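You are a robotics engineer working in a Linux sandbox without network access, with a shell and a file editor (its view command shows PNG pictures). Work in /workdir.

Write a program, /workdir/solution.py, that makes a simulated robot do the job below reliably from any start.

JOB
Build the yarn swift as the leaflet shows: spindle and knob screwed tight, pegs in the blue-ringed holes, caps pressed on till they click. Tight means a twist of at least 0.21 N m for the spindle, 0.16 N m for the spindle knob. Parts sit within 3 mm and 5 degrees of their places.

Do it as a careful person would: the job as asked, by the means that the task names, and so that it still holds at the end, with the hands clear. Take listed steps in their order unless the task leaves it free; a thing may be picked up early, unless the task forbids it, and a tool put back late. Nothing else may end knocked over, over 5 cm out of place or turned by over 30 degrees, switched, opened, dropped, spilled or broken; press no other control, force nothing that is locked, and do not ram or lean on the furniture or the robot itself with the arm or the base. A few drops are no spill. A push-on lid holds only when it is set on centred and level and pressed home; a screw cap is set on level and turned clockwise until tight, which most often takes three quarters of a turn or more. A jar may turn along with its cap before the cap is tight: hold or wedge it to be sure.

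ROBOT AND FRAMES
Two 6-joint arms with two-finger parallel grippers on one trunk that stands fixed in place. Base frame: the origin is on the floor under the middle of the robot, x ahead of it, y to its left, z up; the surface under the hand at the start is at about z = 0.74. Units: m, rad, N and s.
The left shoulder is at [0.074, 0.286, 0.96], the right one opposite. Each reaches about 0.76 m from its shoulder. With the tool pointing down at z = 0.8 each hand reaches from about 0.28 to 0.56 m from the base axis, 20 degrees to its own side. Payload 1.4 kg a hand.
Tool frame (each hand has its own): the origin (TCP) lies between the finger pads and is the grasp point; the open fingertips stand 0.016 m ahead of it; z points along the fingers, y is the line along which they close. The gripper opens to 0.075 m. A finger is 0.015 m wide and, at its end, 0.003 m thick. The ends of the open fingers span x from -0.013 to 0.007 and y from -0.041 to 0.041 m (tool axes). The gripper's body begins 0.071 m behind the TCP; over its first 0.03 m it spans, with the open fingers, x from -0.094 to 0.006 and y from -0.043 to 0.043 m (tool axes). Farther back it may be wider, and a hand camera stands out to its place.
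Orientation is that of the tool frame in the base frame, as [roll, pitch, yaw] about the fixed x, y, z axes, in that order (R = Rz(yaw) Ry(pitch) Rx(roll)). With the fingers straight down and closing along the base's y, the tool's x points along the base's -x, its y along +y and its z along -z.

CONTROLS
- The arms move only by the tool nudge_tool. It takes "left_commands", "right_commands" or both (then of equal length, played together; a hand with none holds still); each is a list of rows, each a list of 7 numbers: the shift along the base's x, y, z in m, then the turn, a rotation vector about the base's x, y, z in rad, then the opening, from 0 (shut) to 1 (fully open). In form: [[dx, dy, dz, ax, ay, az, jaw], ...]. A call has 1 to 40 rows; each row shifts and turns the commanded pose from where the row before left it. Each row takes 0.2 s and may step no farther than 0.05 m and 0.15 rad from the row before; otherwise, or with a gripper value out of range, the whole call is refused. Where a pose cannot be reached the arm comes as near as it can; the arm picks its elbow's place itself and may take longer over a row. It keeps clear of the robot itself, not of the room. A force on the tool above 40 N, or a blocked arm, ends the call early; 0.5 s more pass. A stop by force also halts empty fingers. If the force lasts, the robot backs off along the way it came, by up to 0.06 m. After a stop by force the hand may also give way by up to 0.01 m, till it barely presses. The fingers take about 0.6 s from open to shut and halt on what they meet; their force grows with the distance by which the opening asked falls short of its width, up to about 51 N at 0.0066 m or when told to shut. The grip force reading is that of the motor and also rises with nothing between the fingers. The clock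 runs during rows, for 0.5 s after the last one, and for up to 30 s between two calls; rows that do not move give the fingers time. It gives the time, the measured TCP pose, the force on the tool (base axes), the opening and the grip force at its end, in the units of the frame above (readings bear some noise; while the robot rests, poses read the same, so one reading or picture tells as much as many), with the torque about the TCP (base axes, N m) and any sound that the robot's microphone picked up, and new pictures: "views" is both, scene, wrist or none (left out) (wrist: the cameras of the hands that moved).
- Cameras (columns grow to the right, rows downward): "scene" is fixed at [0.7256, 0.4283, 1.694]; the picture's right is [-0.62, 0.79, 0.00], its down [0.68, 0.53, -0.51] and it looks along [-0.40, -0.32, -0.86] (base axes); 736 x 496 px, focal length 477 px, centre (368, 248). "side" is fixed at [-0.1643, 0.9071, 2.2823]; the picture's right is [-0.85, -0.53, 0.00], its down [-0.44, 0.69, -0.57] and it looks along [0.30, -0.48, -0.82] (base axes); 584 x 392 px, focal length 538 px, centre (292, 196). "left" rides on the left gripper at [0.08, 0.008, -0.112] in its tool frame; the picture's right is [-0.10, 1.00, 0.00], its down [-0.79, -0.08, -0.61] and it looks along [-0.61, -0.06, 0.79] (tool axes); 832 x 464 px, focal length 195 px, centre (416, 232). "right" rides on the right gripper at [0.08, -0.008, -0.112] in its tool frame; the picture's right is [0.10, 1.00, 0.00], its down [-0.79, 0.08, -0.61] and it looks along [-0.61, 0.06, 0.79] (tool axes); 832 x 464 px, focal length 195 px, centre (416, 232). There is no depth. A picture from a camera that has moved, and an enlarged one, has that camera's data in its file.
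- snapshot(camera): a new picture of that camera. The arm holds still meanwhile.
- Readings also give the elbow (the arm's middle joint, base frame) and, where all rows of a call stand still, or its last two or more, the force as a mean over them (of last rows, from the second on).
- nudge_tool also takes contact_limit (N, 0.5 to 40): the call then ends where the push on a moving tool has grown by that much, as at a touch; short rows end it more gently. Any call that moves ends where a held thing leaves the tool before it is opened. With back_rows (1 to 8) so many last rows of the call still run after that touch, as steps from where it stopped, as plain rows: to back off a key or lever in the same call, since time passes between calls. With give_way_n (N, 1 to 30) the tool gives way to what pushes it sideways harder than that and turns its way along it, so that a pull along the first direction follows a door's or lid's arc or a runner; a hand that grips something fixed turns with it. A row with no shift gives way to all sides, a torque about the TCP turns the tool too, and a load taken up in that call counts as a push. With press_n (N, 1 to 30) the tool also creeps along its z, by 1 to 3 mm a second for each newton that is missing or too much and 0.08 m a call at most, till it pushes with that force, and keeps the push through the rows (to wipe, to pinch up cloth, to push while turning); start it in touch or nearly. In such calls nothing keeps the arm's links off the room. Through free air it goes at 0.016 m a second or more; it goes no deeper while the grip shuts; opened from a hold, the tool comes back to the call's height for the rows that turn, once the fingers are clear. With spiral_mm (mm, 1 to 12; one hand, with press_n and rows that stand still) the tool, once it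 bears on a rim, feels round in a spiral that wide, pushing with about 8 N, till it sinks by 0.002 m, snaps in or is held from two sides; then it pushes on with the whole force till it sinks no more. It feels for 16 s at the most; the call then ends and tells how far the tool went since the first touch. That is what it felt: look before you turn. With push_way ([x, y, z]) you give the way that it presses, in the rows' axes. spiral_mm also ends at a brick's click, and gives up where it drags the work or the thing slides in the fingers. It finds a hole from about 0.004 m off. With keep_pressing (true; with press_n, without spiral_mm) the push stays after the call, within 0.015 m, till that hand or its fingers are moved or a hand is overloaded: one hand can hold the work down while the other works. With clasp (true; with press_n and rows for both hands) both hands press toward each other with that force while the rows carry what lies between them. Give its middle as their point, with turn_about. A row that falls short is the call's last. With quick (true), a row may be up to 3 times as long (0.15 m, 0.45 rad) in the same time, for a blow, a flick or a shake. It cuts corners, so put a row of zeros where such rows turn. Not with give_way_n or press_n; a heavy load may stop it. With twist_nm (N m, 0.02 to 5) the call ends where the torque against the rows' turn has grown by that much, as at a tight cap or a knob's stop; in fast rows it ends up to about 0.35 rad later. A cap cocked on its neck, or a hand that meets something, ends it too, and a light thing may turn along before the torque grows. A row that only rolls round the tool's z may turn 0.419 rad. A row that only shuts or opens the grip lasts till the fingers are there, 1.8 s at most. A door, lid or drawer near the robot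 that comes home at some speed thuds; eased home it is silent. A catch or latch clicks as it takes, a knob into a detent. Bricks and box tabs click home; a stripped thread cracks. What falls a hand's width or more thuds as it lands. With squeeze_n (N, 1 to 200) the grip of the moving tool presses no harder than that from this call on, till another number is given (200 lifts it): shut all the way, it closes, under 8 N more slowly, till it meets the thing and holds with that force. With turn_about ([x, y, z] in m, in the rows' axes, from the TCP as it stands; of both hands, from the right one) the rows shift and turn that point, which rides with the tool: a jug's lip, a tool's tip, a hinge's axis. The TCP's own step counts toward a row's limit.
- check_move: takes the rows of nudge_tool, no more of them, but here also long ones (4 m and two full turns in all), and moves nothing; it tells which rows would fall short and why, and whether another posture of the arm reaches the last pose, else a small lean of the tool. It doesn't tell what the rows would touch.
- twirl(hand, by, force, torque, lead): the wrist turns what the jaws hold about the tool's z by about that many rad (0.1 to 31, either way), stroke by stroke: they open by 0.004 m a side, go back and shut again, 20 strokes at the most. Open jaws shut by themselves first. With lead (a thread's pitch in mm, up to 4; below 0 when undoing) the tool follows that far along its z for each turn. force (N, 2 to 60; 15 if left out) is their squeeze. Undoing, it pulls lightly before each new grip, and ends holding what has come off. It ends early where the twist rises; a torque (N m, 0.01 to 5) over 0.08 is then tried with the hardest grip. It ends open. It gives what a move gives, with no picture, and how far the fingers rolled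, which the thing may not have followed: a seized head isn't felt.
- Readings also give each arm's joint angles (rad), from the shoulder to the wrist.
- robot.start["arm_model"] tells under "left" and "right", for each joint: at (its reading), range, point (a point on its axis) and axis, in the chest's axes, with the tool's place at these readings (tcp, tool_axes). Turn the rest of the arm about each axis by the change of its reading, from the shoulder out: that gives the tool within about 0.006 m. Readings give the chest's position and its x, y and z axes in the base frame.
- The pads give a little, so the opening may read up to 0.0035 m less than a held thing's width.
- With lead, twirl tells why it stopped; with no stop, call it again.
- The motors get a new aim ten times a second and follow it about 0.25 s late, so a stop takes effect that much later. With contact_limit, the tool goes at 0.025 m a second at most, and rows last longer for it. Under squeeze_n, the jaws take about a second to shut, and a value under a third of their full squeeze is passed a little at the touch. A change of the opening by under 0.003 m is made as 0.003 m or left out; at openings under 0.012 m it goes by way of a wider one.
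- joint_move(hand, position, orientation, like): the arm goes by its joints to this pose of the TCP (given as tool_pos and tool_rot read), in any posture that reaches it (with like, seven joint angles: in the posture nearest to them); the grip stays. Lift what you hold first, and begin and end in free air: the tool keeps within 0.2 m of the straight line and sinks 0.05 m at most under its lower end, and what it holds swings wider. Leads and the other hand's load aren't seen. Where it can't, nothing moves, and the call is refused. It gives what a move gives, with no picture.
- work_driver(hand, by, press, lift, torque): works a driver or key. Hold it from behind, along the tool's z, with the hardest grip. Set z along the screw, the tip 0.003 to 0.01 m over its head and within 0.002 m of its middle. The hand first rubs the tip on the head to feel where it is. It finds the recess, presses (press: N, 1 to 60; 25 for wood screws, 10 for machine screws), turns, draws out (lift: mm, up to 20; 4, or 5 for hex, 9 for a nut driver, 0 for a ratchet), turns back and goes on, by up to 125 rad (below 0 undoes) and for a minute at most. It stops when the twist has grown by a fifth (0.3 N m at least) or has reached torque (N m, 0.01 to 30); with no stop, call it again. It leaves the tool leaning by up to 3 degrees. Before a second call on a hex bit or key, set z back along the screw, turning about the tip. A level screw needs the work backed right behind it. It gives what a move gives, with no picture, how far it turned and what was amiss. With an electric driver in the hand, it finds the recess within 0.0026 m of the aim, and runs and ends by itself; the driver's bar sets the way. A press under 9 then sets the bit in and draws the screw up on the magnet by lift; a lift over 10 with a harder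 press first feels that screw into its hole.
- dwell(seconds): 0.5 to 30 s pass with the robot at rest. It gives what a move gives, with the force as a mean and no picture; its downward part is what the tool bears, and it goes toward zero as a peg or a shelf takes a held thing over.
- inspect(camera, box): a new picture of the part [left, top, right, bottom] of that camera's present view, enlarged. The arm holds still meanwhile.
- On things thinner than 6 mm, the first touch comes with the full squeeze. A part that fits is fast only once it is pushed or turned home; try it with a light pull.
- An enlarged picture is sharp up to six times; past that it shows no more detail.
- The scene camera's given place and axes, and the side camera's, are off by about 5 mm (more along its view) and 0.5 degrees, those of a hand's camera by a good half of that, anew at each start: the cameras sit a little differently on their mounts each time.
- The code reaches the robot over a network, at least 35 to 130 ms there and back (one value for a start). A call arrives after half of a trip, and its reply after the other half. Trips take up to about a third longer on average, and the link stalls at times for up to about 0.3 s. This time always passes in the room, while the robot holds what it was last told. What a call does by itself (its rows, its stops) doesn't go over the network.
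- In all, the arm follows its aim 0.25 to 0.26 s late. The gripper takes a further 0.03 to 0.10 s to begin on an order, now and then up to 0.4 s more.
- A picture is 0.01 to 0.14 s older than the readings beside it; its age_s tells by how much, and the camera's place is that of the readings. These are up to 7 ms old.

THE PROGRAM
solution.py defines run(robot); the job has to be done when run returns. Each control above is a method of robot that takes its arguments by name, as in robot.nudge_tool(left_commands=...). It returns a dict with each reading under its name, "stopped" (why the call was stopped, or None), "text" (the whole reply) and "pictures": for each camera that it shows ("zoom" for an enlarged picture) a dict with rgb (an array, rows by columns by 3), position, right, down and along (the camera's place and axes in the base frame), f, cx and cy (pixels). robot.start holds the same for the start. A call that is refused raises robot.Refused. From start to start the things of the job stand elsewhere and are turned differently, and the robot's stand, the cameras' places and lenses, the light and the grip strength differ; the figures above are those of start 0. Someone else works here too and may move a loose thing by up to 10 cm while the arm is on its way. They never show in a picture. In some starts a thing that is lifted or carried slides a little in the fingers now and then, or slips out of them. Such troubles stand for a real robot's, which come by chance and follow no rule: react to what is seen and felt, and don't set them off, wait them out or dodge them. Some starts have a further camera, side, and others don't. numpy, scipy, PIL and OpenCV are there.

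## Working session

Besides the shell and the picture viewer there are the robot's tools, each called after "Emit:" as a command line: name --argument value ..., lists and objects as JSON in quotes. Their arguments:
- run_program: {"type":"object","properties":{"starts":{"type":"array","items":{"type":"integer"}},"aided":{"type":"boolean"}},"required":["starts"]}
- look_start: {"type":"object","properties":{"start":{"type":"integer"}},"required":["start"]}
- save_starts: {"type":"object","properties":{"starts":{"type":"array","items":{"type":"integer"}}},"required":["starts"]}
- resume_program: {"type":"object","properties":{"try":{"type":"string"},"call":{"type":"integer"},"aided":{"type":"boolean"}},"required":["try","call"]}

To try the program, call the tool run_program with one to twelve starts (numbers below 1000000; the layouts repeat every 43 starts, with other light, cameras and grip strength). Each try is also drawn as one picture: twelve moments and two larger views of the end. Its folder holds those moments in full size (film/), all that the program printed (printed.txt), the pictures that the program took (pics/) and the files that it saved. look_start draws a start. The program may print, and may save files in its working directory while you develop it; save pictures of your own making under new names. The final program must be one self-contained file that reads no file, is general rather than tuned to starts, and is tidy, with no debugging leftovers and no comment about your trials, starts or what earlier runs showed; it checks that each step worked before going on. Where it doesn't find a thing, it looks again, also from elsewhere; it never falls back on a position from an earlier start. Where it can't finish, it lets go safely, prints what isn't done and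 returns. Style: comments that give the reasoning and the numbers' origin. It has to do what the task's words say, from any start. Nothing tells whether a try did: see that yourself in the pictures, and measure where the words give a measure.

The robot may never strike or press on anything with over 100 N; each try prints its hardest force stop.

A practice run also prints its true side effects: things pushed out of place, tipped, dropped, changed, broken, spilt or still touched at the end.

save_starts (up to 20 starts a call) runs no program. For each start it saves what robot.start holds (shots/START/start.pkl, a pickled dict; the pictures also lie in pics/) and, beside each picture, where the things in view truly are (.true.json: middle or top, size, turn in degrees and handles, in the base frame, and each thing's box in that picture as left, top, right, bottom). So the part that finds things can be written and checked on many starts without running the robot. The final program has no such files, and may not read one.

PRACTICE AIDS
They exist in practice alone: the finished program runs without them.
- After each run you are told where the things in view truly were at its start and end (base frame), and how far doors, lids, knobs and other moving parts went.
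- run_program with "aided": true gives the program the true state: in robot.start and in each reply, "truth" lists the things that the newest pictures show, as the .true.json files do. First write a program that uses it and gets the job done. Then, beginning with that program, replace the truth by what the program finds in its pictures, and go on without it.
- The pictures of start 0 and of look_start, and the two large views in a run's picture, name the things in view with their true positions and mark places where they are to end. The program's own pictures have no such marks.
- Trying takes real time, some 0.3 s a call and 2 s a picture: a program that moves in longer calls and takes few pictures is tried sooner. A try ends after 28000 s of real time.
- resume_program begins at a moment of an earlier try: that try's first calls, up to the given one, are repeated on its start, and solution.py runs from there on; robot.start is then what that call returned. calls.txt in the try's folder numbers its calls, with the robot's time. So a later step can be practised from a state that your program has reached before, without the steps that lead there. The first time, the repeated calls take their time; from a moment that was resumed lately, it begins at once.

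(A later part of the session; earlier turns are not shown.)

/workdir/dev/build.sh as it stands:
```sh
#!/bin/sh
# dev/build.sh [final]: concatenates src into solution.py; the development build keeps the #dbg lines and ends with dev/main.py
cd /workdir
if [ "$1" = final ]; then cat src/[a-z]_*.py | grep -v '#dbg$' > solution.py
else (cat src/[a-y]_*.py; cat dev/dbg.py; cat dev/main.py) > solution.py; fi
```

```bash
cd /workdir && cat src/a_geometry.py src/b_shapes.py
```

```text
import collections
import functools
import itertools

import cv2
import numpy as np
from scipy.spatial import ConvexHull
from scipy.spatial.transform import Rotation

MM = 0.001
DEG = np.pi / 180
X, Y, Z = np.eye(3)


class Trouble(Exception):
    """A step can't be done."""


class Lost(Exception):
    """The body given with it has left the fingers, or is no longer where it was."""


# ---------------------------------------------------------------- poses (4 x 4 matrices)

def rot(vector):
    return cv2.Rodrigues(np.asarray(vector, float))[0]


def rotvec(R):
    return Rotation.from_matrix(R).as_rotvec()


def unit(v):
    return v / (np.linalg.norm(v, axis=-1, keepdims=True) + 1e-12)


def norm(v):
    return float(np.linalg.norm(v))


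def angle(a, b):
    return float(np.arccos(np.clip(unit(a) @ unit(b), -1, 1)))


def wrap(a, period=2 * np.pi):
    return (a + period / 2) % period - period / 2


def swing(a, b):
    """The smallest turn that takes direction a to direction b."""
    return rot(unit(np.cross(a, b)) * angle(a, b))


def pose(p=(0, 0, 0), R=np.eye(3)):
    T = np.eye(4)
    T[:3, :3], T[:3, 3] = R, p
    return T


def flat(p, yaw=0.0):
    return pose(p, rot(Z * yaw))


def yaw_of(T):
    return float(np.arctan2(T[1, 0], T[0, 0]))


def inv(T):
    return pose(-T[:3, :3].T @ T[:3, 3], T[:3, :3].T)


def apply(T, points):
    return np.asarray(points) @ T[:3, :3].T + T[:3, 3]


def shifted(T, shift):
    return pose(T[:3, 3] + shift, T[:3, :3])


def turned(T, R, about):
    return pose(about + R @ (T[:3, 3] - about), R @ T[:3, :3])


def stepped(T, step):
    """T after a step: a shift, then a turn about T's origin, both in the outer frame's axes."""
    return pose(T[:3, 3] + step[:3], rot(step[3:]) @ T[:3, :3])


def step_between(A, B):
    return np.r_[B[:3, 3] - A[:3, 3], rotvec(B[:3, :3] @ A[:3, :3].T)]


def backed_off(hands, distance):
    """The hands' poses so far back along the most upward way on which their fingers pass what is between them."""
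    across, hands = hands[..., :3, 1], hands.copy()
    hands[..., :3, 3] += distance * unit(Z - across * across[..., 2:])
    return hands


def spread(xy, z, tilt, yaw):
    """A pose's covariance from its standard deviations in mm and degrees."""
    return np.diag(np.array([xy * MM, xy * MM, z * MM, tilt * DEG, tilt * DEG, yaw * DEG]) ** 2)


# ---------------------------------------------------------------- shapes
# All sizes are in mm and were measured in enlarged pictures of the parts.

# Each colour as log brightness against the table's mat, log(red / green) and log(green / blue).
COLOURS = {
    "mat": (0.0, -0.09, 0.2), "pale": (0.05, 0.16, 0.34), "dark": (-0.45, 0.22, 0.21),
    "grey": (0.05, -0.02, 0.02), "black": (-0.8, 0.01, 0.03), "steel": (0.1, 0.01, 0.03),
    "white": (0.33, 0.01, 0.03), "teal": (-0.1, -0.62, 0.01), "hole": (-1.3, 0.2, 0.2),
    "red": (-0.2, 0.53, 0.12), "blue": (-0.04, -0.15, -0.23), "yellow": (0.13, 0.03, 0.44),
    "paper": (0.25, 0.04, 0.09),
}
COLOUR = {name: i for i, name in enumerate(COLOURS)}
PALETTE = np.array(list(COLOURS.values()))


class Solid:
    """A convex piece of one colour: its faces as planes, its edges with the faces that meet there."""

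    def __init__(self, corners, colour):
        self.corners = np.asarray(corners, float) * MM
        self.colour = COLOUR.get(colour, -1)
        hull = ConvexHull(self.corners)
        _, first, face = np.unique(hull.equations.round(6) + 0.0, axis=0, return_index=True, return_inverse=True)
        self.planes = hull.equations[first]
        edges = [(*np.delete(triangle, k), face[i], face[j])
                 for i, triangle in enumerate(hull.simplices)
                 for k, j in enumerate(hull.neighbors[i]) if i < j and face[i] != face[j]]
        a, b, self.face_a, self.face_b = np.array(edges).T
        self.starts, self.ends = self.corners[a], self.corners[b]
        self.sharp = np.sum(self.planes[self.face_a, :3] * self.planes[self.face_b, :3], 1) < np.cos(50 * DEG)
        self.middle = (self.corners.min(0) + self.corners.max(0)) / 2
        self.radius = np.linalg.norm(self.corners - self.middle, axis=1).max()

    def height(self, points):
        """How far the points lie outside each face's plane."""
        return points @ self.planes[:, :3].T + self.planes[:, 3]

    def hit(self, eye, rays):
        """How far along each unit ray the solid begins (inf for a miss), and on which face."""
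        rate = rays @ self.planes[:, :3].T
        t = -self.height(eye) / np.where(np.abs(rate) < 1e-9, 1e-9, rate)
        entry = np.where(rate < 0, t, -np.inf)
        near = entry.max(1)
        met = (near > 0) & (near < np.where(rate >= 0, t, np.inf).min(1))
        return np.where(met, near, np.inf), entry.argmax(1)


def box(xs, ys, zs, colour):
    return Solid(list(itertools.product(xs, ys, zs)), colour)


def lathe(profile, colour, sides=32):
    """A turned piece about z from its (radius, height) profile."""
    turn = np.arange(sides) * 2 * np.pi / sides
    return Solid([(r * np.cos(a), r * np.sin(a), z) for r, z in profile for a in turn], colour)


def rod(radius, z0, z1, colour, sides=32):
    return lathe([(radius, z0), (radius, z1)], colour, sides)


class Shape:
    """Solids, and circles on them: (x, z, radius, +1 if seen from above else -1, inner, outer colour)."""

    def __init__(self, solids, circles=(), is_round=False, weight=0.0):
        self.solids, self.circles, self.is_round, self.weight = solids, circles, is_round, weight
        self.corners = np.vstack([solid.corners for solid in solids])
        self.low, self.high = self.corners.min(0), self.corners.max(0)
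        self.middle = (self.low + self.high) / 2
        self.radius = np.linalg.norm(self.corners - self.middle, axis=1).max()

    def points(self):
        """Points on the edges, some 6 mm apart, to test for contact with."""
        points = np.vstack([np.linspace(a, b, int(norm(b - a) / 0.006) + 2)
                            for solid in self.solids for a, b in zip(solid.starts, solid.ends)])
        points = np.vstack([self.corners, points])
        return points[np.unique(np.round(points / 0.004), axis=0, return_index=True)[1]]

    def filling(self):
        """Points spread evenly through the shape, and their colours."""
        points = np.random.default_rng(0).uniform(self.low, self.high, (20000, 3))
        inside = np.array([(solid.height(points).max(1) < 0) & (solid.colour >= 0) for solid in self.solids])
        chosen = np.flatnonzero(inside.any(0))[:int(np.clip(self.radius / MM * 1.5, 80, 1000))]
        return points[chosen], np.array([solid.colour for solid in self.solids])[inside.argmax(0)[chosen]]

    def bulk(self):
        """The middle of what has the main colour."""
        points, colours = self.filling
        return points[colours == np.bincount(colours).argmax()].mean(0)

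    def gap(self, points, enough):
        """The least distance of the points from the shape, up to enough; a little short beside its edges."""
        points = points[np.all((points > self.low - enough) & (points < self.high + enough), 1)]
        return min([enough] + [solid.height(points).max(1).min() for solid in self.solids if len(points)])


def lapped_bar(length, width, height, colour, notch_up, hole=0.0, rings=False, extra=()):
    """A bar along x, its origin under its middle. The half-lap notch has 0.4 mm of play a side."""
    ys, notch = (-width / 2, width / 2), width / 2 + 0.4
    web = (0, height / 2) if notch_up else (height / 2, height)
    solids = [box((-length / 2, -notch), ys, (0, height), colour), box((notch, length / 2), ys, (0, height), colour),
              box((-notch, notch), ys, web, colour), *extra]
    circles = [(0, web[1], hole, 1, "hole", colour)] if hole else []
    if rings:
        for side, (x, ring) in itertools.product((-1, 1), ((90, "white"), (120, "yellow"), (150, "blue"), (180, "red"))):
            circles += [(side * x, height, 9.6, 1, ring, colour), (side * x, height, 4.4, 1, "hole", ring)]
    return Shape(solids, circles, weight=1.5)


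PALE_FOOT = lapped_bar(280, 40, 24, "pale", True, extra=[rod(3.8, 12, 38, "steel", 16)])
DARK_FOOT = lapped_bar(280, 40, 24, "dark", False, hole=4.6)
PALE_ARM = lapped_bar(400, 36, 20, "pale", True, hole=6.6, rings=True)
DARK_ARM = lapped_bar(400, 36, 20, "dark", False, hole=6.6, rings=True)
SPINDLE = Shape([rod(15.7, 0, 18, "black"), lathe([(6, 18), (6, 49.8), (4.8, 51)], "steel", 24),
                 lathe([(3.9, 51), (3.9, 61.8), (2.7, 63)], "steel", 16)], is_round=True)
BUSH = Shape([rod(22, 0, 12, "white", 48)], [(0, 12, 6.4, 1, "grey", "white")], is_round=True)
KNOB = Shape([rod(11, 0, 8, "black"), lathe([(17.9, 8), (17.9, 21.2), (16.7, 22)], "black", 10)], is_round=True)
PEG = Shape([rod(4, 0, 14, "pale", 16), rod(8, 14, 109, "pale", 24), rod(4, 109, 117, "pale", 16)], is_round=True)
CAP = Shape([lathe([(15, 0), (15, 14), (11, 17.5), (5, 19.6)], "teal")], is_round=True)
RACK = Shape([box((-140, 140), (-100, 100), (0, 8), "grey"), box((90, 130), (-100, 100), (8, 24), "grey")])
RACK_PLATE = 8 * MM
RACK_HOLES = np.array([(110, y, 10) for y in (-75, -25, 25, 75)]) * MM
FULL_RACK = Shape(RACK.solids + [Solid((solid.corners + hole) / MM, "pale") for hole in RACK_HOLES for solid in PEG.solids[1:2]])
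REST = Shape([box((-110, 110), (-100, 100), (0, 6), "grey"), box((-98, -82), (-100, 100), (6, 16), "grey"),
              box((82, 98), (-100, 100), (6, 16), "grey")])
TABLE = Shape([box((-386, 386), (-626, 626), (-20, 0), "mat"), box((-398, 398), (-638, 638), (-20, -0.3), "pale")])
LEAFLET = Shape([Solid([(x + back, y, z) for x, z in ((0, 0), (150, 262)) for back in (0, 5) for y in (-210, 210)], "paper"),
                 Solid([(x, y, z) for x, z in ((10, 0), (195, 0), (130, 210)) for y in (-205, 205)], None)])


# The point between the pads, 7.5 mm short of the fingertips, that is brought onto a part's axis.
PAD = np.array([-1, 0, 7]) * MM


@functools.cache
def hand_shape(opening_mm):
    """Fingers, body and camera in the tool frame. A finger is a wedge: (z, back x, front x, thickness)."""
    cuts = ((14.5, -6, 5, 3), (-13, -26, 6, 7.5), (-45, -46, 7, 23), (-72, -90, 8, 24))
    solids = [Solid([(x, side * (opening_mm / 2 + y), z) for z, back, front, thick in pair
                     for x in (back, front) for y in (0, thick)], "black")
              for side in (-1, 1) for pair in zip(cuts, cuts[1:])]
    return Shape(solids + [box((-94, 7), (-46, 46), (-90, -66), "black"), box((-77, -11), (-33, 33), (-200, -90), None),
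                           box((66, 94), (-21, 21), (-128, -100), None), box((-11, 80), (-15, 15), (-160, -115), None)])


# The arm's links and the robot's stand, a little larger than they look; check_move gave the stand's extent.
LINK_SHAPES = [Shape([rod(45, -30, 294, None, 8)]), Shape([rod(52, -30, 282, None, 8)]),
               Shape([box((-38, 38), (-45, 45), (-35, 107), None), box((-100, -38), (-36, 36), (35, 108), None)])]
STAND = Shape([box((-150, 168), (-460, 460), (-190, -103), None), box((-60, 50), (-60, 60), (-103, 500), None),
               *(box((10, 110), (y - 50, y + 50), (-103, 40), None) for y in (-300, 300))])
```

```bash
cd /workdir && sh dev/build.sh && cat src/c_vision.py src/d_kinematics.py
```

```text
# ---------------------------------------------------------------- pictures and model fitting

class Body:
    """A rigid thing and its pose in its parent's frame (the base frame if there is none).

    cov tells how sure that pose is, and play how far it may have changed by the next look.
    A part that is built in has the goal that it fills.
    """

    def __init__(self, name, shape=None, T=None, parent=None, cov=None):
        self.name, self.shape, self.parent = name, shape, parent
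        self.local = np.eye(4) if T is None else T
        self.cov = self.play = cov
        self.goal = None

    @property
    def T(self):
        return self.local if self.parent is None else self.parent.T @ self.local

    @property
    def p(self):
        return self.T[:3, 3]

    @property
    def axis(self):
        return self.T[:3, 2]

    @property
    def middle(self):
        return apply(self.T, self.shape.middle)

    def put(self, T, cov=None):
        self.local = T if self.parent is None else inv(self.parent.T) @ T
        self.cov = self.cov if cov is None else cov

    def attach(self, parent):
        T, self.parent = self.T, parent
        self.put(T)

    def rides_on(self, other):
        return self is other or (self.parent is not None and self.parent.rides_on(other))


class Picture:
    """A picture, the body of its camera (x right, y down, z along the view) and the robot's bodies in its way."""

    def __init__(self, data, camera, robot):
        self.rgb = np.array(data["rgb"], np.float32)
        # In bright light pale wood's red is cut off at 255; it is put back as 1.17 times its green.
        red, green, blue = np.moveaxis(self.rgb, -1, 0)
        np.maximum(red, 1.17 * green, out=red, where=(red > 248) & (blue < 0.83 * green))
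        self.camera, self.robot = camera, robot
        self.f, self.centre = data["f"], np.array([data["cx"], data["cy"]])
        self.size = np.array(self.rgb.shape[1::-1])

    def keep(self):
        """Part the picture from its camera, so that it stays good when the hand moves on."""
        old = self.camera
        self.camera = Body("still", T=old.T, cov=old.cov)
        self.robot = [Body(body.name, body.shape, body.local, body.parent and self.camera) for body in self.robot]
        return self

    def project(self, points):
        seen = apply(inv(self.camera.T), points)
        return self.centre + self.f * seen[..., :2] / np.maximum(seen[..., 2:], 1e-4)

    def rays(self, pixels):
        ahead = (np.asarray(pixels, float) - self.centre) / self.f
        return unit(np.concatenate([ahead, np.ones_like(ahead[..., :1])], -1)) @ self.camera.T[:3, :3].T

    def on_plane(self, pixels, z):
        rays, eye = self.rays(pixels), self.camera.p
        return eye + rays * (z - eye[2]) / np.minimum(rays[..., 2:], -1e-3)

    def holds(self, pixels, margin=2):
        return np.all((pixels > margin) & (pixels < self.size - margin), -1)

    def sample(self, pixels):
        grid = (pixels - 0.5).astype(np.float32)
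        return cv2.remap(self.rgb, grid[..., 0], grid[..., 1], cv2.INTER_LINEAR, borderMode=cv2.BORDER_REPLICATE)


def tones_of(rgb):
    """Colours as in COLOURS. The 10 added levels keep dark grain from counting."""
    r, g, b = np.moveaxis(np.log(rgb + 10), -1, 0)
    return np.stack([(r + g + b) / 3, r - g, g - b], -1)


def camera_pose(data):
    axes = np.array([data["right"], data["down"], data["along"]]).T
    return pose(data["position"], Rotation.from_matrix(axes).as_matrix())


def trace(bodies, eye, rays):
    """What each ray meets first: distance, body and solid (by index), colour (each -1 for none), face normal."""
    distance, normal = np.full(len(rays), np.inf), np.zeros((len(rays), 3))
    owner, piece, colour = np.full((3, len(rays)), -1)
    for index, body in enumerate(bodies):
        T = body.T
        start, ways = apply(inv(T), eye), rays @ T[:3, :3]
        for number, solid in enumerate(body.shape.solids):
            to = solid.middle - start
            near = np.flatnonzero((to @ to - np.maximum(ways @ to, 0) ** 2 < solid.radius ** 2)
                                  | (to @ to < solid.radius ** 2))
            if len(near):
                t, face = solid.hit(start, ways[near])
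                first = t < distance[near]
                near = near[first]
                distance[near], owner[near], piece[near], colour[near] = t[first], index, number, solid.colour
                normal[near] = solid.planes[face[first], :3] @ T[:3, :3].T
    return distance, owner, piece, colour, normal


def edge_points(shape, eye, spacing):
    """Points along the edges that face an eye: place, direction, and (solid, -1, -1) or a circle's (-1, colours)."""
    points, ways, kinds = [], [], []
    for number, solid in enumerate(shape.solids):
        facing = solid.height(eye) > 0
        a, b = facing[solid.face_a], facing[solid.face_b]
        shown = np.flatnonzero((a != b) | (a & solid.sharp))
        if not len(shown):
            continue
        spans = solid.ends[shown] - solid.starts[shown]
        lengths = np.linalg.norm(spans, axis=1)
        ends = np.cumsum(lengths)
        at = np.arange(spacing / 2, ends[-1], spacing)
        edge = np.searchsorted(ends, at)
        points.append(solid.ends[shown][edge] - spans[edge] * ((ends[edge] - at) / lengths[edge])[:, None])
        ways.append(unit(spans[edge]))
        kinds.append(np.tile([number, -1, -1], (len(at), 1)))
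    for x, z, radius, side, inner, outer in shape.circles:
        if (eye[2] - z * MM) * side > 0:
            turn = np.linspace(0, 2 * np.pi, max(8, int(2 * np.pi * radius * MM / spacing)), endpoint=False)
            out = np.c_[np.cos(turn), np.sin(turn), 0 * turn]
            points.append((np.array([x, 0, z]) + radius * out) * MM)
            ways.append(np.cross(Z * side, out))
            kinds.append(np.tile([-1, COLOUR[inner], COLOUR[outer]], (len(turn), 1)))
    return np.vstack(points), np.vstack(ways), np.vstack(kinds)


class Edges:
    """The edges of one body that a picture should show, and where along their normals they are found."""

    def __init__(self, picture, body, bodies):
        self.picture, self.body = picture, body
        T, eye = body.T, picture.camera.p
        size = body.shape.radius
        spacing = max(3 * norm(body.middle - eye) / picture.f, size / 25 if size < 0.1 else size / 50)
        local, ways, kinds = edge_points(body.shape, apply(inv(T), eye), spacing)
        points = apply(T, local)
        pixels = picture.project(points)
        along = picture.project(points + 0.1 * MM * ways @ T[:3, :3].T) - pixels
        keep = picture.holds(pixels, 5) & ((points - eye) @ picture.camera.axis > 0.02)
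        local, points, pixels, kinds = local[keep], points[keep], pixels[keep], kinds[keep]
        normals = unit(along[keep])[:, ::-1] * [-1, 1]
        distance = np.linalg.norm(points - eye, axis=1)
        scale = picture.f / ((points - eye) @ picture.camera.axis)

        # A ray on either side of an edge tells what lies there, and whether something hides the edge.
        aside = normals * np.maximum(1.0, 0.5 * MM * scale)[:, None]
        both = trace(bodies + picture.robot, eye, picture.rays(np.vstack([pixels - aside, pixels + aside])))
        depth, owner, piece, colour, face = (np.stack(np.split(value, 2), 1) for value in both)
        own, circle = owner == bodies.index(body), kinds[:, 0] < 0
        itself = own & ((piece == kinds[:, :1]) | circle[:, None])
        beyond = depth - distance[:, None]
        hidden = (~itself & (beyond < -2 * MM)).any(1) | (circle & (beyond < -5 * MM).any(1))
        seamless = ((colour[:, 0] == colour[:, 1]) & (np.abs(beyond) < 5 * MM).all(1)
                    & (np.sum(face[:, 0] * face[:, 1], 1) > 0.8))
        keep = ~hidden & np.where(circle, own.all(1), itself.any(1) & ~seamless)
        colour = np.where(circle[:, None], kinds[:, 1:], colour)
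        keep &= (colour >= 0).all(1)
        self.local, self.normals, self.colours, self.scale = local[keep], normals[keep], colour[keep], scale[keep]
        self.crease = self.colours[:, 0] == self.colours[:, 1]
        self.found, self.weight = pixels[keep], np.zeros(keep.sum())

    def search(self, reach):
        """Take the best step between the two expected colours within reach (m) of each edge point."""
        if not len(self.local):
            return
        picture = self.picture
        pixels = picture.project(apply(self.body.T, self.local))
        limit = np.clip(reach * self.scale, 2.5, 60)
        stride = np.maximum(0.7, limit / 16)[:, None]
        offsets = np.arange(-22, 23) * stride
        line = pixels[:, None] + offsets[..., None] * self.normals[:, None]
        beside = self.normals[:, None, ::-1] * [-1, 1] * np.maximum(1.0, 0.3 * MM * self.scale)[:, None, None]
        tones = tones_of(np.mean([picture.sample(line + k * beside) for k in (-1, 0, 1)], 0))
        before = (tones[:, 1:-7] + tones[:, 2:-6]) / 2
        after = (tones[:, 6:-2] + tones[:, 7:-1]) / 2
        offsets = offsets[:, 4:-4]

        # Shade changes brightness much and hue little, so hue counts threefold.
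        weights = np.array([1, 3, 3])
        step = (after - before) * weights
        slope = np.sum((tones[:, 5:-3] - tones[:, 3:-5]) * weights * unit(step), -1)
        expected = PALETTE[self.colours][:, None]
        leeway = 0.06 + 0.3 * np.abs(expected[..., 1:])
        misfit = np.sum(((np.stack([before, after], 2)[..., 1:] - expected[..., 1:]) / leeway) ** 2, (2, 3))
        misfit += ((step[..., 0] - expected[..., 1, 0] + expected[..., 0, 0]) / 0.5) ** 2
        strength = np.linalg.norm(step, axis=-1)
        score = strength ** 2 / (strength ** 2 + 0.15 ** 2) / (1 + misfit / 6) ** 2
        peak = (slope >= np.roll(slope, 1, 1)) & (slope >= np.roll(slope, -1, 1)) & (slope > 0.04)
        score *= peak & (np.abs(offsets) <= limit[:, None]) & picture.holds(line[:, 4:-4], 3)
        best = np.argmax(score * np.sqrt(np.minimum(slope, 0.6).clip(0)) * np.exp(-0.7 * (offsets / limit[:, None]) ** 2), 1)
        best = best.clip(1, offsets.shape[1] - 2)
        rows = np.arange(len(best))
        low, top, high = (slope[rows, best + k] for k in (-1, 0, 1))
        between = np.clip(0.5 * (low - high) / np.minimum(low - 2 * top + high, -1e-6), -0.5, 0.5)
        self.found = pixels + self.normals * (offsets[rows, best] + between * stride[:, 0])[:, None]
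        self.weight = score[rows, best] * np.where(self.crease, 0.5, 1.0)

    def misses(self):
        """How far each edge lies from where it was found (m, across the view), and how that grows as it moves."""
        picture = self.picture
        points = apply(self.body.T, self.local)
        camera = picture.camera.T
        seen = apply(inv(camera), points)
        pixels = picture.centre + picture.f * seen[:, :2] / seen[:, 2:]
        slant = -np.sum(self.normals * seen[:, :2], 1) / seen[:, 2]
        rate = np.c_[self.normals, slant] @ camera[:3, :3].T
        return points, np.sum((pixels - self.found) * self.normals, 1) / self.scale, rate

    def matched(self):
        """For each edge between two colours, whether it was found where the model has it."""
        tolerance = 0.5 * MM + 0.8 / self.scale
        return ((np.abs(self.misses()[1]) < tolerance) & (self.weight > 0.1))[~self.crease]


def spin_of(body):
    """The part of a step that turns a body about its own axis, as a matrix."""
    way = np.r_[0, 0, 0, body.local[:3, 2]]
    return np.outer(way, way)


def fit(pictures, fitted, free, bodies, reaches):
    """Move the free bodies (parts, hands, cameras) till the fitted ones' edges lie on the pictures' edges.

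    Each free body is held to its former pose by its covariance, which is then replaced by the new one.
    The search narrows through the given reaches (mm). Returns each fitted body's matched share and count.
    """
    former = [body.T if body.parent is None else body.local for body in free]
    # The knob's ten corners show its spin, which may be any; other round parts show none, so theirs is held fast.
    priors = [np.linalg.inv(body.cov + 0.1 * spin_of(body) * (body.shape is KNOB)) for body in free]
    for reach in reaches:
        seen = [Edges(picture, body, bodies) for picture in pictures for body in fitted]
        seen = [edges for edges in seen if len(edges.local)]
        for edges in seen:
            edges.search(reach * MM)
        for width in (0.6, 0.35, 0.25):
            H, g = np.zeros((6 * len(free),) * 2), np.zeros(6 * len(free))
            for edges in seen:
                points, miss, rate = edges.misses()
                # An edge is good to 0.3 px and 0.15 mm; beyond some 30 points of a body, errors are shared.
                noise = np.hypot(0.3 / edges.scale, 0.15 * MM)
                scatter = np.maximum(noise, 0.25 * reach * MM)
                weight = edges.weight / (1 + (miss / np.maximum(2 * noise, width * reach * MM)) ** 2) ** 2
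                weight /= scatter ** 2 * max(1, len(miss) / 30)
                J = np.zeros((len(miss), 6 * len(free)))
                for i, body in enumerate(free):
                    sign = int(edges.body.rides_on(body)) - int(edges.picture.camera.rides_on(body))
                    if sign:
                        axes = np.eye(3) if body.parent is None else body.parent.T[:3, :3]
                        J[:, 6 * i:6 * i + 6] = sign * np.c_[rate @ axes, np.cross(points - body.p, rate) @ axes]
                H += J.T @ (J * weight[:, None])
                g += J.T @ (weight * miss)
            for i, body in enumerate(free):
                block = slice(6 * i, 6 * i + 6)
                H[block, block] += priors[i]
                g[block] += priors[i] @ step_between(former[i], body.local)
                if body.shape is not None and body.shape.is_round and body.shape is not KNOB:
                    H[block, block] += 1e4 * spin_of(body)
            cov = np.linalg.inv(H)
            for body, step in zip(free, (-cov @ g).reshape(-1, 6)):
                body.local = stepped(body.local, step)
    for i, body in enumerate(free):
        body.cov = cov[6 * i:6 * i + 6, 6 * i:6 * i + 6]
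    matches = {body: np.concatenate([edges.matched() for edges in seen if edges.body is body] + [[]]) for body in fitted}
    return {body: (match.mean() if len(match) else 0.0, len(match)) for body, match in matches.items()}


# ---------------------------------------------------------------- kinematics
# Lengths (m) and ranges are those of robot.start["arm_model"]. The joints, from the shoulder out:
# swing about z, three bends in the arm's plane, a sideways tilt, and the roll.

SHOULDER = np.array([0.02, 0, 0])
LINKS = np.array([0.264, 0.2523, 0.074])
ELBOW_KINK = 0.2403
WRIST_TO_TCP = np.array([0.0443, 0, 0.1667])
LOWEST = np.array([-2.58, -1.535, 0.035, -1.535, -1.535, -2.059])
HIGHEST = np.array([2.58, 2.059, 3.054, 1.535, 1.535, 2.059])
DOWN = np.diag([-1.0, 1.0, -1.0])


def skeleton(q):
    """Shoulder, elbow, wrist bend and wrist, in the frame of the arm's foot."""
    leans = np.array([q[1], q[1] + q[2] - ELBOW_KINK, q[1] + q[2] + q[3]])
    links = LINKS[:, None] * np.c_[np.sin(leans), np.zeros(3), np.cos(leans)]
    return np.cumsum(np.vstack([SHOULDER, links]), 0) @ rot(Z * q[0]).T


def forward(q):
    R = rot(Z * q[0]) @ rot(Y * (q[1] + q[2] + q[3])) @ rot(X * q[4]) @ rot(Z * q[5])
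    return pose(skeleton(q)[-1] + R @ WRIST_TO_TCP, R)


def inverse(T):
    """The elbow-up joint angles for a TCP pose, or for an array of poses; one too far away gives a straight arm."""
    x, y, z = np.moveaxis(T[..., :3, 3] - T[..., :3, :3] @ WRIST_TO_TCP, -1, 0)
    heading = np.arctan2(y, x)
    cos, sin = np.cos(heading)[..., None], np.sin(heading)[..., None]
    ahead, aside = cos * T[..., 0, :3] + sin * T[..., 1, :3], cos * T[..., 1, :3] - sin * T[..., 0, :3]
    pitch = np.arctan2(ahead[..., 2], T[..., 2, 2]) % (2 * np.pi)
    out, up = np.hypot(x, y) - SHOULDER[0] - LINKS[2] * np.sin(pitch), z - LINKS[2] * np.cos(pitch)
    bend = np.arccos(np.clip((out ** 2 + up ** 2 - LINKS[0] ** 2 - LINKS[1] ** 2) / (2 * LINKS[0] * LINKS[1]), -1, 1))
    lean = np.arctan2(out, up) - np.arctan2(LINKS[1] * np.sin(bend), LINKS[0] + LINKS[1] * np.cos(bend))
    elbow = bend + ELBOW_KINK
    return np.stack([heading, lean, elbow, pitch - lean - elbow, -np.arcsin(np.clip(aside[..., 2], -1, 1)),
                     np.arctan2(aside[..., 0], aside[..., 1])], -1)


def slack(q):
    """How far (rad) the joints are from their limits and the elbow from straight, where it lifts badly."""
    return np.minimum(np.minimum(q - LOWEST, HIGHEST - q).min(-1), q[..., 2] - ELBOW_KINK - 0.35)
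```

```bash
cd /workdir && cat src/e_arm.py src/f_search.py
```

```text
# ---------------------------------------------------------------- an arm, and where it truly is

# The ways in which an arm differs from its readings, as slices of one error vector: each joint's
# zero, the pose of the arm's foot, the camera on its mount, each joint's backlash, and what is left
# over at one resting place. A Kalman filter learns them from every picture of the hand's camera.
ZEROS, FOOT, MOUNT, BACKLASH, PASSING = (slice(i, i + 6) for i in range(0, 30, 6))
ERROR_SPREAD = np.r_[np.array([1.5, 1.5, 1.5, 3, 2, 3]) * DEG, [10 * MM] * 3, [1 * DEG] * 3,
                     [1.5 * MM] * 3, [0.3 * DEG] * 3, [0.1 * DEG] * 6, [0.07 * DEG] * 6]
# Each joint is a spring (N m / rad) with dry friction, which stops it this far short of its aim.
# Both follow from how far the readings trail the command, in free air and against the table.
STIFFNESS = np.array([80, 80, 80, 10, 10, 10])
FRICTION = np.array([0.18, 0.5, 0.38, 0.32, 0.4, 0.28]) * DEG
FULL_OPENING = 0.075


class Arm:
    def __init__(self, robot, side):
        self.robot, self.side = robot, side
        start = robot.start
        self.chest = pose(start["chest position"], np.array(start["chest axes"]).T)
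        self.foot = self.chest @ pose([0.06, 0.3 if side == "left" else -0.3, 0])
        self.mirror = np.ones(6) if side == "left" else np.array([-1, 1, 1, 1, -1, -1])
        self.error, self.doubt = np.zeros(30), np.diag(ERROR_SPREAD ** 2)
        self.q = self.read_joints(start)
        self.mount = inv(self.foot @ forward(self.q)) @ camera_pose(start["pictures"][side])
        self.aim, self.way, self.opening = self.q.copy(), np.zeros(6), FULL_OPENING
        self.camera = Body(side + " camera")
        self.hand = Body(side + " hand", parent=self.camera)
        self.held, self.sounds, self.mishaps = None, "", []
        self.take_in(start)

    # ---- readings

    def read_joints(self, reply):
        turn = Rotation.from_euler("xyz", reply[self.side + "_tool_rot"]).as_matrix()
        return inverse(inv(self.foot) @ pose(reply[self.side + "_tool_pos"], turn))

    def take_in(self, reply):
        q = self.read_joints(reply)
        moved, self.q, self.reply = q - self.q, q, reply
        self.way = np.clip(self.way + moved / (0.15 * DEG), -1, 1)
        keep = np.ones(30)
        keep[PASSING] = np.exp(-np.abs(moved) / (1.5 * DEG))
        self.error *= keep
        self.doubt = self.doubt * np.outer(keep, keep) + np.diag((1 - keep ** 2) * ERROR_SPREAD ** 2)
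        self.doubt[ZEROS, ZEROS] += np.eye(6) * (0.05 * DEG) ** 2 * norm(moved)
        self.width = reply[self.side + "_grip_width"]
        self.sounds += "".join(line for line in reply["text"].splitlines() if line.startswith("heard"))
        self.hand.shape = hand_shape(round(self.width / MM))
        self.place_bodies()

    def true_tcp(self, q, error=None):
        error = self.error if error is None else error
        return stepped(self.foot, error[FOOT]) @ forward(q + error[ZEROS] - error[BACKLASH] * self.way + error[PASSING])

    def true_camera(self, error):
        return self.true_tcp(self.q, error) @ stepped(self.mount, error[MOUNT])

    def place_bodies(self):
        T = self.true_camera(self.error)
        self.rates = np.array([step_between(T, self.true_camera(self.error + 1e-5 * e)) for e in np.eye(30)]).T / 1e-5
        self.camera.put(T, self.rates @ self.doubt @ self.rates.T + spread(0.1, 0.1, 0.02, 0.02))
        self.hand.put(self.true_tcp(self.q))
        self.expected = T, self.camera.cov

    def learn(self):
        """Take over what a fit has made of the camera's pose."""
        T, cov = self.expected
        gain = self.doubt @ self.rates.T @ np.linalg.inv(cov)
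        self.error = self.error + gain @ step_between(T, self.camera.T)
        self.doubt = self.doubt - gain @ (cov - self.camera.cov) @ gain.T
        self.place_bodies()

    def joints_for(self, T):
        """The readings at which the TCP is truly at T."""
        error = self.error
        return inverse(inv(stepped(self.foot, error[FOOT])) @ T) - error[ZEROS] + error[BACKLASH] * self.way - error[PASSING]

    @property
    def grasp(self):
        """The hand's pose in the frame of what it holds."""
        return inv(self.held.T) @ self.hand.T

    def outline(self, q, opening=None):
        """The hand, wrist, forearm and upper arm as bodies, at these readings."""
        hand = Body("hand", hand_shape(round((self.width if opening is None else opening) / MM)), self.true_tcp(q))
        joints = apply(stepped(self.foot, self.error[FOOT]), skeleton(q + self.error[ZEROS]))
        across = self.foot[:3, :3] @ rot(Z * (q + self.error[ZEROS])[0]) @ Y
        links = [Body("link", shape, pose(a, np.c_[np.cross(across, along), across, along]))
                 for shape, a, along in zip(LINK_SHAPES, joints, unit(np.diff(joints, axis=0)))]
        return [hand, *links[::-1]]

    # ---- moving

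    def spring(self, q, force, point, torque=np.zeros(3)):
        """How far the aim must lie past q to exert this force, at this point of the tool frame, and torque."""
        T = forward(q) @ pose(point)
        rates = np.array([step_between(T, forward(q + 1e-5 * e) @ pose(point)) for e in np.eye(6)]) / 1e-5
        return rates @ np.r_[force, torque] / STIFFNESS

    def sag(self, q):
        if self.held is None:
            return np.zeros(6)
        return self.spring(q, Z * self.held.shape.weight, apply(inv(self.grasp), self.held.shape.middle))

    def send(self, aims):
        """Take the commanded pose through these joint angles, one row for each."""
        for first in range(0, len(aims), 40):
            poses = [self.foot @ forward(q) for q in [self.aim, *aims[first:first + 40]]]
            rows = [[*map(float, step_between(a, b)), self.opening / FULL_OPENING] for a, b in zip(poses, poses[1:])]
            try:
                self.take_in(self.robot.nudge_tool(**{self.side + "_commands": rows}))
            except self.robot.Refused as refusal:
                raise Trouble(f"a move was refused: {refusal}") from None
            self.aim = self.q if self.reply["stopped"] else aims[first:first + 40][-1]
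            if self.held and self.width < 0.005:
                raise Lost(self.held)
            if self.reply["stopped"] or ("leant on" in self.reply["text"] and not self.near_mishap()):
                self.mishaps.append(self.q)
                raise Trouble(f"the {self.side} arm met something: {self.reply['stopped'] or 'it leant on it'}")

    def near_mishap(self):
        """Whether the arm is still on its way out from its last mishap."""
        return any(norm(self.q - q) < 0.3 for q in self.mishaps[-1:])

    def run(self, path, pace):
        """Take the aim through a path of joint angles, in rows of up to 0.04 m and 0.13 rad at full pace."""
        aims = [self.aim]
        for q in path:
            start = aims[-1]
            poses = [forward(start + (q - start) * share) for share in np.linspace(0, 1, 7)]
            steps = [step_between(a, b) for a, b in zip(poses, poses[1:])]
            count = int(6 * max(max(norm(step[:3]) / 0.04, norm(step[3:]) / 0.13) for step in steps) / pace) + 1
            aims += [start + (q - start) * (i + 1) / count for i in range(count)]
        self.send(aims[1:])

    def steer(self, path, pace=1.0, press=None):
        """Take the readings through a path: each joint is aimed past its goal by its sag and friction.

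        With press, it is aimed farther still, so that the held part bears down with so many newtons.
        """
        aims, last = [], self.q
        lag = np.clip(self.aim - self.q - self.sag(self.q), -FRICTION, FRICTION)
        for q in path:
            share = np.clip((q - last) / (0.15 * DEG), -1, 1)
            lag = lag + np.abs(share) * (np.sign(share) * FRICTION - lag)
            aims.append(q + self.sag(q) + lag + (self.spring(q, -Z * press, self.working_point) if press else 0))
            last = q
        self.run(aims, pace)
        if press is None:
            # What is still amiss in free air shows where the command really stands; sticking scatters by 0.15 degrees.
            amiss = self.q - last
            if norm((forward(self.q) - forward(last))[:3, 3]) > 0.008: print("AMISS", off(forward(self.q), forward(last)))  #dbg
            self.aim = self.aim + 0.7 * amiss - 0.6 * amiss.clip(-0.15 * DEG, 0.15 * DEG)

    @property
    def working_point(self):
        return inv(self.grasp)[:3, 3] if self.held else np.zeros(3)

    def line(self, T, pace=0.5, press=None):
        """Move the TCP straight to its true pose T."""
        step = step_between(self.hand.T, T)
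        count = int(max(norm(step[:3]) / 0.02, norm(step[3:]) / 0.1)) + 1
        path = [self.joints_for(stepped(self.hand.T, step * (i + 1) / count)) for i in range(count)]
        self.steer(path, pace, press)

    def rise(self, height):
        """Lift what is held, or draw the fingers off, by as much of this height as the arm reaches."""
        for share in (1, 0.7, 0.4):
            T = shifted(self.hand.T, Z * height * share) if self.held else backed_off(self.hand.T, height * share)
            if slack(self.joints_for(T)) > -0.02:
                return self.line(T)

    def jaws(self, opening):
        self.opening = float(np.clip(opening, 0, FULL_OPENING))
        self.send([self.aim] * 2)


# ---------------------------------------------------------------- finding things anywhere in a picture

TABLE_TOP = 0.74
# The tilts (degrees) at which each part comes to rest on a flat top, or leans on the edge of a plate.
TILTS = {SPINDLE: (0, 105), KNOB: (0, 52, 90, 180), BUSH: (0, 20), CAP: (0, 25, 90, 180), PEG: (90,),
         **dict.fromkeys((PALE_FOOT, DARK_FOOT, PALE_ARM, DARK_ARM), (0, 30, -30, 90, -90, 180))}


class Evidence:
    """For each pixel, at half size: how much better a colour would suit it than what is known to lie there.

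    Once the table is known, the room beyond it doesn't count.
    """

    def __init__(self, picture, things):
        self.picture = picture
        width, height = picture.size // 2
        tones = tones_of(cv2.resize(picture.rgb[:height * 2, :width * 2], (width, height), interpolation=cv2.INTER_AREA))
        tones = tones.reshape(-1, 3)
        self.rays = picture.rays(np.stack(np.meshgrid(np.arange(width), np.arange(height)), -1).reshape(-1, 2) * 2 + 1)
        self.depth, owner, _, known, _ = trace(things + picture.robot, picture.camera.p, self.rays)

        # Exposure and colour cast differ from picture to picture; the mat and the grey plates tell them.
        leeway = np.c_[np.full(len(PALETTE), 0.22), 0.04 + 0.22 * np.abs(PALETTE[:, 1:])].astype(np.float32)
        presumed = np.where(owner < 0, COLOUR["mat"] if not things else -1, known)
        offset = tones - PALETTE[presumed]
        plain = np.isin(presumed, [COLOUR["mat"], COLOUR["grey"]]) & (np.abs(offset / leeway[presumed])[:, 1:] < 1.7).all(1)
        palette = PALETTE + (np.median(offset[plain], 0) if plain.sum() > 50 else np.median(offset[:, 0]) * X)
        burnt_out = tones_of(np.full(3, 255))
        palette[palette[:, 0] > burnt_out[0]] = burnt_out
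        self.cost = np.stack([np.log1p(np.square((tones - colour) / room) @ np.full(3, 1 / 3, np.float32))
                              for colour, room in zip(palette.astype(np.float32), leeway)], 1)
        self.unknown = self.cost.min(1) + 1
        self.standing = np.minimum(self.unknown, np.where(owner < 0, np.inf, self.cost[np.arange(len(known)), known]))
        self.depth[(owner >= len(things)) | ((known < 0) & bool(things))] = 0

    def add(self, body):
        depth, _, _, known, _ = trace([body], self.picture.camera.p, self.rays)
        nearer = np.flatnonzero(depth < self.depth)
        self.depth[nearer] = depth[nearer] * (known[nearer] >= 0)
        self.standing[nearer] = np.minimum(self.unknown[nearer], self.cost[nearer, known[nearer]])

    def at(self, points, colours):
        """The gain at these points, from -0.5 to 1, and whether they would be seen."""
        picture = self.picture
        seen = apply(inv(picture.camera.T).astype(np.float32), points.astype(np.float32))
        width, height = picture.size // 2
        scale = np.float32(picture.f / 2) / np.maximum(seen[..., 2], 1e-3)
        column, row = ((seen[..., i] * scale + np.float32(picture.centre[i] / 2)).astype(np.int32) for i in (0, 1))
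        inside = (column > 0) & (column < width) & (row > 0) & (row < height)
        index = (row * width + column) * inside
        inside &= np.sqrt(np.square(seen) @ np.ones(3, np.float32)) < self.depth[index] + 0.004
        return np.clip(self.standing[index] - self.cost[index, colours], -0.5, 1) * inside, inside


def support(views, points, colours):
    """How well the views bear out these colours at each row of points: each view adds 1 at best."""
    return np.sum([view.at(points, colours)[0].mean(-1) for view in views], 0)


def yaws(first, last, step):
    return np.array([rot(Z * a * DEG) for a in np.arange(first, last + 0.1, step)])


def likely_poses(views, shape, turns, floors, count, random):
    """Distinct poses in which the shape, turned in one of these ways and on one of these floors, suits the views."""
    points, colours = shape.filling
    points = points - shape.bulk
    step = np.clip(np.sort(shape.high - shape.low)[1] / 3, 0.006, 0.05)
    grid = np.stack(np.meshgrid(np.arange(0.1, 1.0, step), np.arange(-0.8, 0.8, step)), -1).reshape(-1, 2)
    heights = -((shape.corners - shape.bulk) @ turns.transpose(0, 2, 1))[..., 2].min(1)

    # Only places near the shape's main colour are worth trying in every turn.
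    places = np.vstack([np.c_[grid, np.full(len(grid), floor)] for floor in floors])
    around = random.normal(0, step, (12, 3)) * [1, 1, 0] + Z * heights.mean()
    promise = np.sum([view.at(places[:, None] + around, np.bincount(colours).argmax())[0].clip(0).sum(1) for view in views], 0)
    places = places[np.argsort(-promise)[:max(300, 200000 // (len(turns) * 60))]]
    middles = np.vstack([places + Z * height for height in heights])
    scores = np.concatenate([support(views, places[:, None] + Z * height + points[:60] @ turn.T, colours[:60])
                             for turn, height in zip(turns, heights)])

    # Each of the best is bettered by drawing poses round it, ever closer, and taking the mean of the best.
    poses = []
    for _ in range(4 * count):
        if len(poses) == count or scores.max() <= 0:
            break
        middle, turn = middles[scores.argmax()], turns[scores.argmax() // len(places)]
        first = middle
        for size in (1, 0.8, 0.5, 0.3, 0.15):
            tries = middle + random.normal(0, size * (shape.high - shape.low) / 6, (60, 3)) @ turn.T * [1, 1, 0]
            spins = Rotation.from_rotvec(random.normal(0, size * 0.05, (60, 1)) * Z).as_matrix() @ turn
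            top = np.argsort(-support(views, tries[:, None] + points @ spins.transpose(0, 2, 1), colours))[:6]
            middle, turn = tries[top].mean(0), Rotation.from_matrix(spins[top]).mean().as_matrix()
        for place in (first, middle):
            scores[np.all(np.abs((middles - place) @ turn) < (shape.high - shape.low) / 3 + step, 1)] = 0
        if all(norm(apply(T, shape.bulk) - middle) > 0.015 for T in poses):
            poses.append(pose(middle - turn @ shape.bulk, turn))
    return poses


def other_poses(shape, T):
    """Other poses in which a thing may rest where it was seen: tilted any way if round, rolled or slid along if a bar."""
    if shape.is_round:
        turns = [turn @ rot(Y * tilt * DEG) for tilt in TILTS[shape] for turn in yaws(0, 330 if tilt % 180 else 0, 30)]
    else:
        turns = [T[:3, :3] @ rot(X * roll * DEG) for roll in TILTS.get(shape, (0,))]
    slides = np.arange(-0.105, 0.11, 0.015) if shape in TILTS and not shape.is_round else []
    return [pose(apply(T, shape.bulk) - turn @ shape.bulk, turn) for turn in turns] + [T @ pose(X * slide) for slide in slides]


def gaps_under(points, things):
    """How high each point is over the table, a plate or a bar of the swift."""
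    eye = points.mean(0) + 10 * Z
    floors = [thing for thing in things if thing.shape in (TABLE, RACK, REST)
              or (thing.goal and not thing.shape.is_round and thing.middle[2] < points[:, 2].min())]
    return np.minimum(trace(floors, eye, unit(points - eye))[0] - np.linalg.norm(points - eye, axis=1), points[:, 2] - TABLE_TOP)


def resting(body, things):
    """The body's pose at rest, and how sure that is: flat if it is then borne all round, else let down as it is."""
    if not 40 * DEG < angle(body.axis, Z) < 140 * DEG:
        T = turned(body.T, swing(body.axis, Z * np.sign(body.axis[2])), body.middle)
        points = apply(T, body.shape.points)
        points = points[points[:, 2] < points[:, 2].min() + 0.1 * MM]
        gaps = gaps_under(points, things)
        borne = (points - body.middle)[gaps < gaps.min() + 1 * MM]
        around = np.sort(np.arctan2(borne[:, 1], borne[:, 0]))
        if np.diff(around, append=around[0] + 2 * np.pi).max() < 178 * DEG:
            return shifted(T, -Z * gaps.min()), spread(5, 0.7, 0.3, 3)
    return shifted(body.T, -Z * gaps_under(apply(body.T, body.shape.points), things).min()), spread(5, 0.7, 2, 3)


def overlap(a, b):
    """The share of one body's bulk that lies inside another."""
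    points = apply(inv(b.T) @ a.T, a.shape.filling[0])
    return np.mean(np.any([solid.height(points).max(1) < 0 for solid in b.shape.solids], 0))


def settle(pictures, shape, T, cov, things):
    """The pose near T in which the shape's edges suit the pictures best: their matched share, and a body there."""
    def fitted(start, pictures, reaches, cov=cov):
        trial = Body("trial", shape, start, cov=cov)
        share, count = fit(pictures, [trial], [trial], things + [trial], reaches)[trial]
        # Few edges prove little, a part seldom lies on its side or its back, and it never sinks into the table.
        seldom = angle(trial.axis, Z) > (135 if shape in (SPINDLE, KNOB, PEG) else 60) * DEG
        sunk = max(0, TABLE_TOP - apply(trial.T, shape.corners)[:, 2].min() - 0.03 * shape.radius)
        return share * count / (count + 10) * (0.75 if seldom else 1) / (1 + (sunk / 0.01) ** 2), trial

    def sharpness(picture):
        distance = max(0.05, (T[:3, 3] - picture.camera.p) @ picture.camera.axis)
        return picture.holds(picture.project(T[:3, 3])) * picture.f / distance

    def share(trial):
        return trial[0]

    reaches = (8, 4, 2, 1) if shape.is_round else (40, 20, 10, 5, 2)
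    best = fitted(T, pictures, reaches)
    if best[0] < (0.75 if shape in TILTS else 0.6):
        nearest = sorted(pictures, key=sharpness)[-3:]
        starts = other_poses(shape, T if shape.is_round else best[1].T)
        trials = sorted((fitted(start, nearest, (8, 4)) for start in starts), key=share)
        other = max((fitted(trial.T, pictures, reaches[-4:]) for _, trial in trials[-4:]), key=share)
        best = other if other[0] > best[0] + 0.04 else best
    if shape in TILTS:
        T, cov = resting(best[1], things)
        trial = fitted(T, pictures, reaches[-3:], cov)
        best = trial if trial[0] > best[0] - 0.12 and T[2, 3] > best[1].p[2] - 0.02 else best
    return best


def find(bench, views, bodies):
    """Seek bodies of one colour anywhere in the views, and give them the places that suit them best together."""
    options = {}
    for shape in dict.fromkeys(body.shape for body in bodies):
        if shape.is_round:
            turns = yaws(0, 170, 10) @ rot(Y * 90 * DEG) if shape is PEG else yaws(0, 0, 1)
            tops = {round(bar.p[2] + bar.shape.solids[0].corners[:, 2].max(), 2) for bar in bench.things if bar.goal and not bar.shape.is_round}
            floors, cov = [TABLE_TOP, TABLE_TOP + RACK_PLATE, *tops], spread(6, 6, 15, 15)
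        elif shape in TILTS:
            turns, floors, cov = yaws(0, 175, 5), [TABLE_TOP, TABLE_TOP + REST.high[2]], spread(25, 8, 8, 4)
        else:
            turns, floors, cov = yaws(-30, 30, 5), [TABLE_TOP], spread(25, 0.3, 0.1, 4)
        options[shape] = [(0.1, None)]
        for T in likely_poses(views, shape, turns, floors, 2 + len(bodies), bench.random):
            share, trial = settle([view.picture for view in views], shape, T, cov, bench.things)
            points, colours = shape.filling
            gain, seen = np.sum([np.mean(view.at(apply(trial.T, points), colours), 1) for view in views], 0)
            if max(overlap(trial, body) for body in bench.things) < 0.3 or shape not in TILTS:
                options[shape].append((share * np.sqrt(max(0, gain) / (seen + 0.3)), trial))

    @functools.cache
    def apart(a, b):
        return None in (a, b) or max(overlap(a, b), overlap(b, a)) < 0.15

    choices = [choice for choice in itertools.product(*(options[body.shape] for body in bodies))
               if all(apart(a, b) for (_, a), (_, b) in itertools.combinations(choice, 2))]
    for body, (_, trial) in zip(bodies, max(choices, key=lambda choice: sum(score for score, _ in choice))):
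        if trial:
            body.put(trial.T, trial.cov + spread(2, 0.5, 0.2, 0.5))
            body.play = trial.play
            bench.things.append(body)
            for view in views:
                view.add(body)
```

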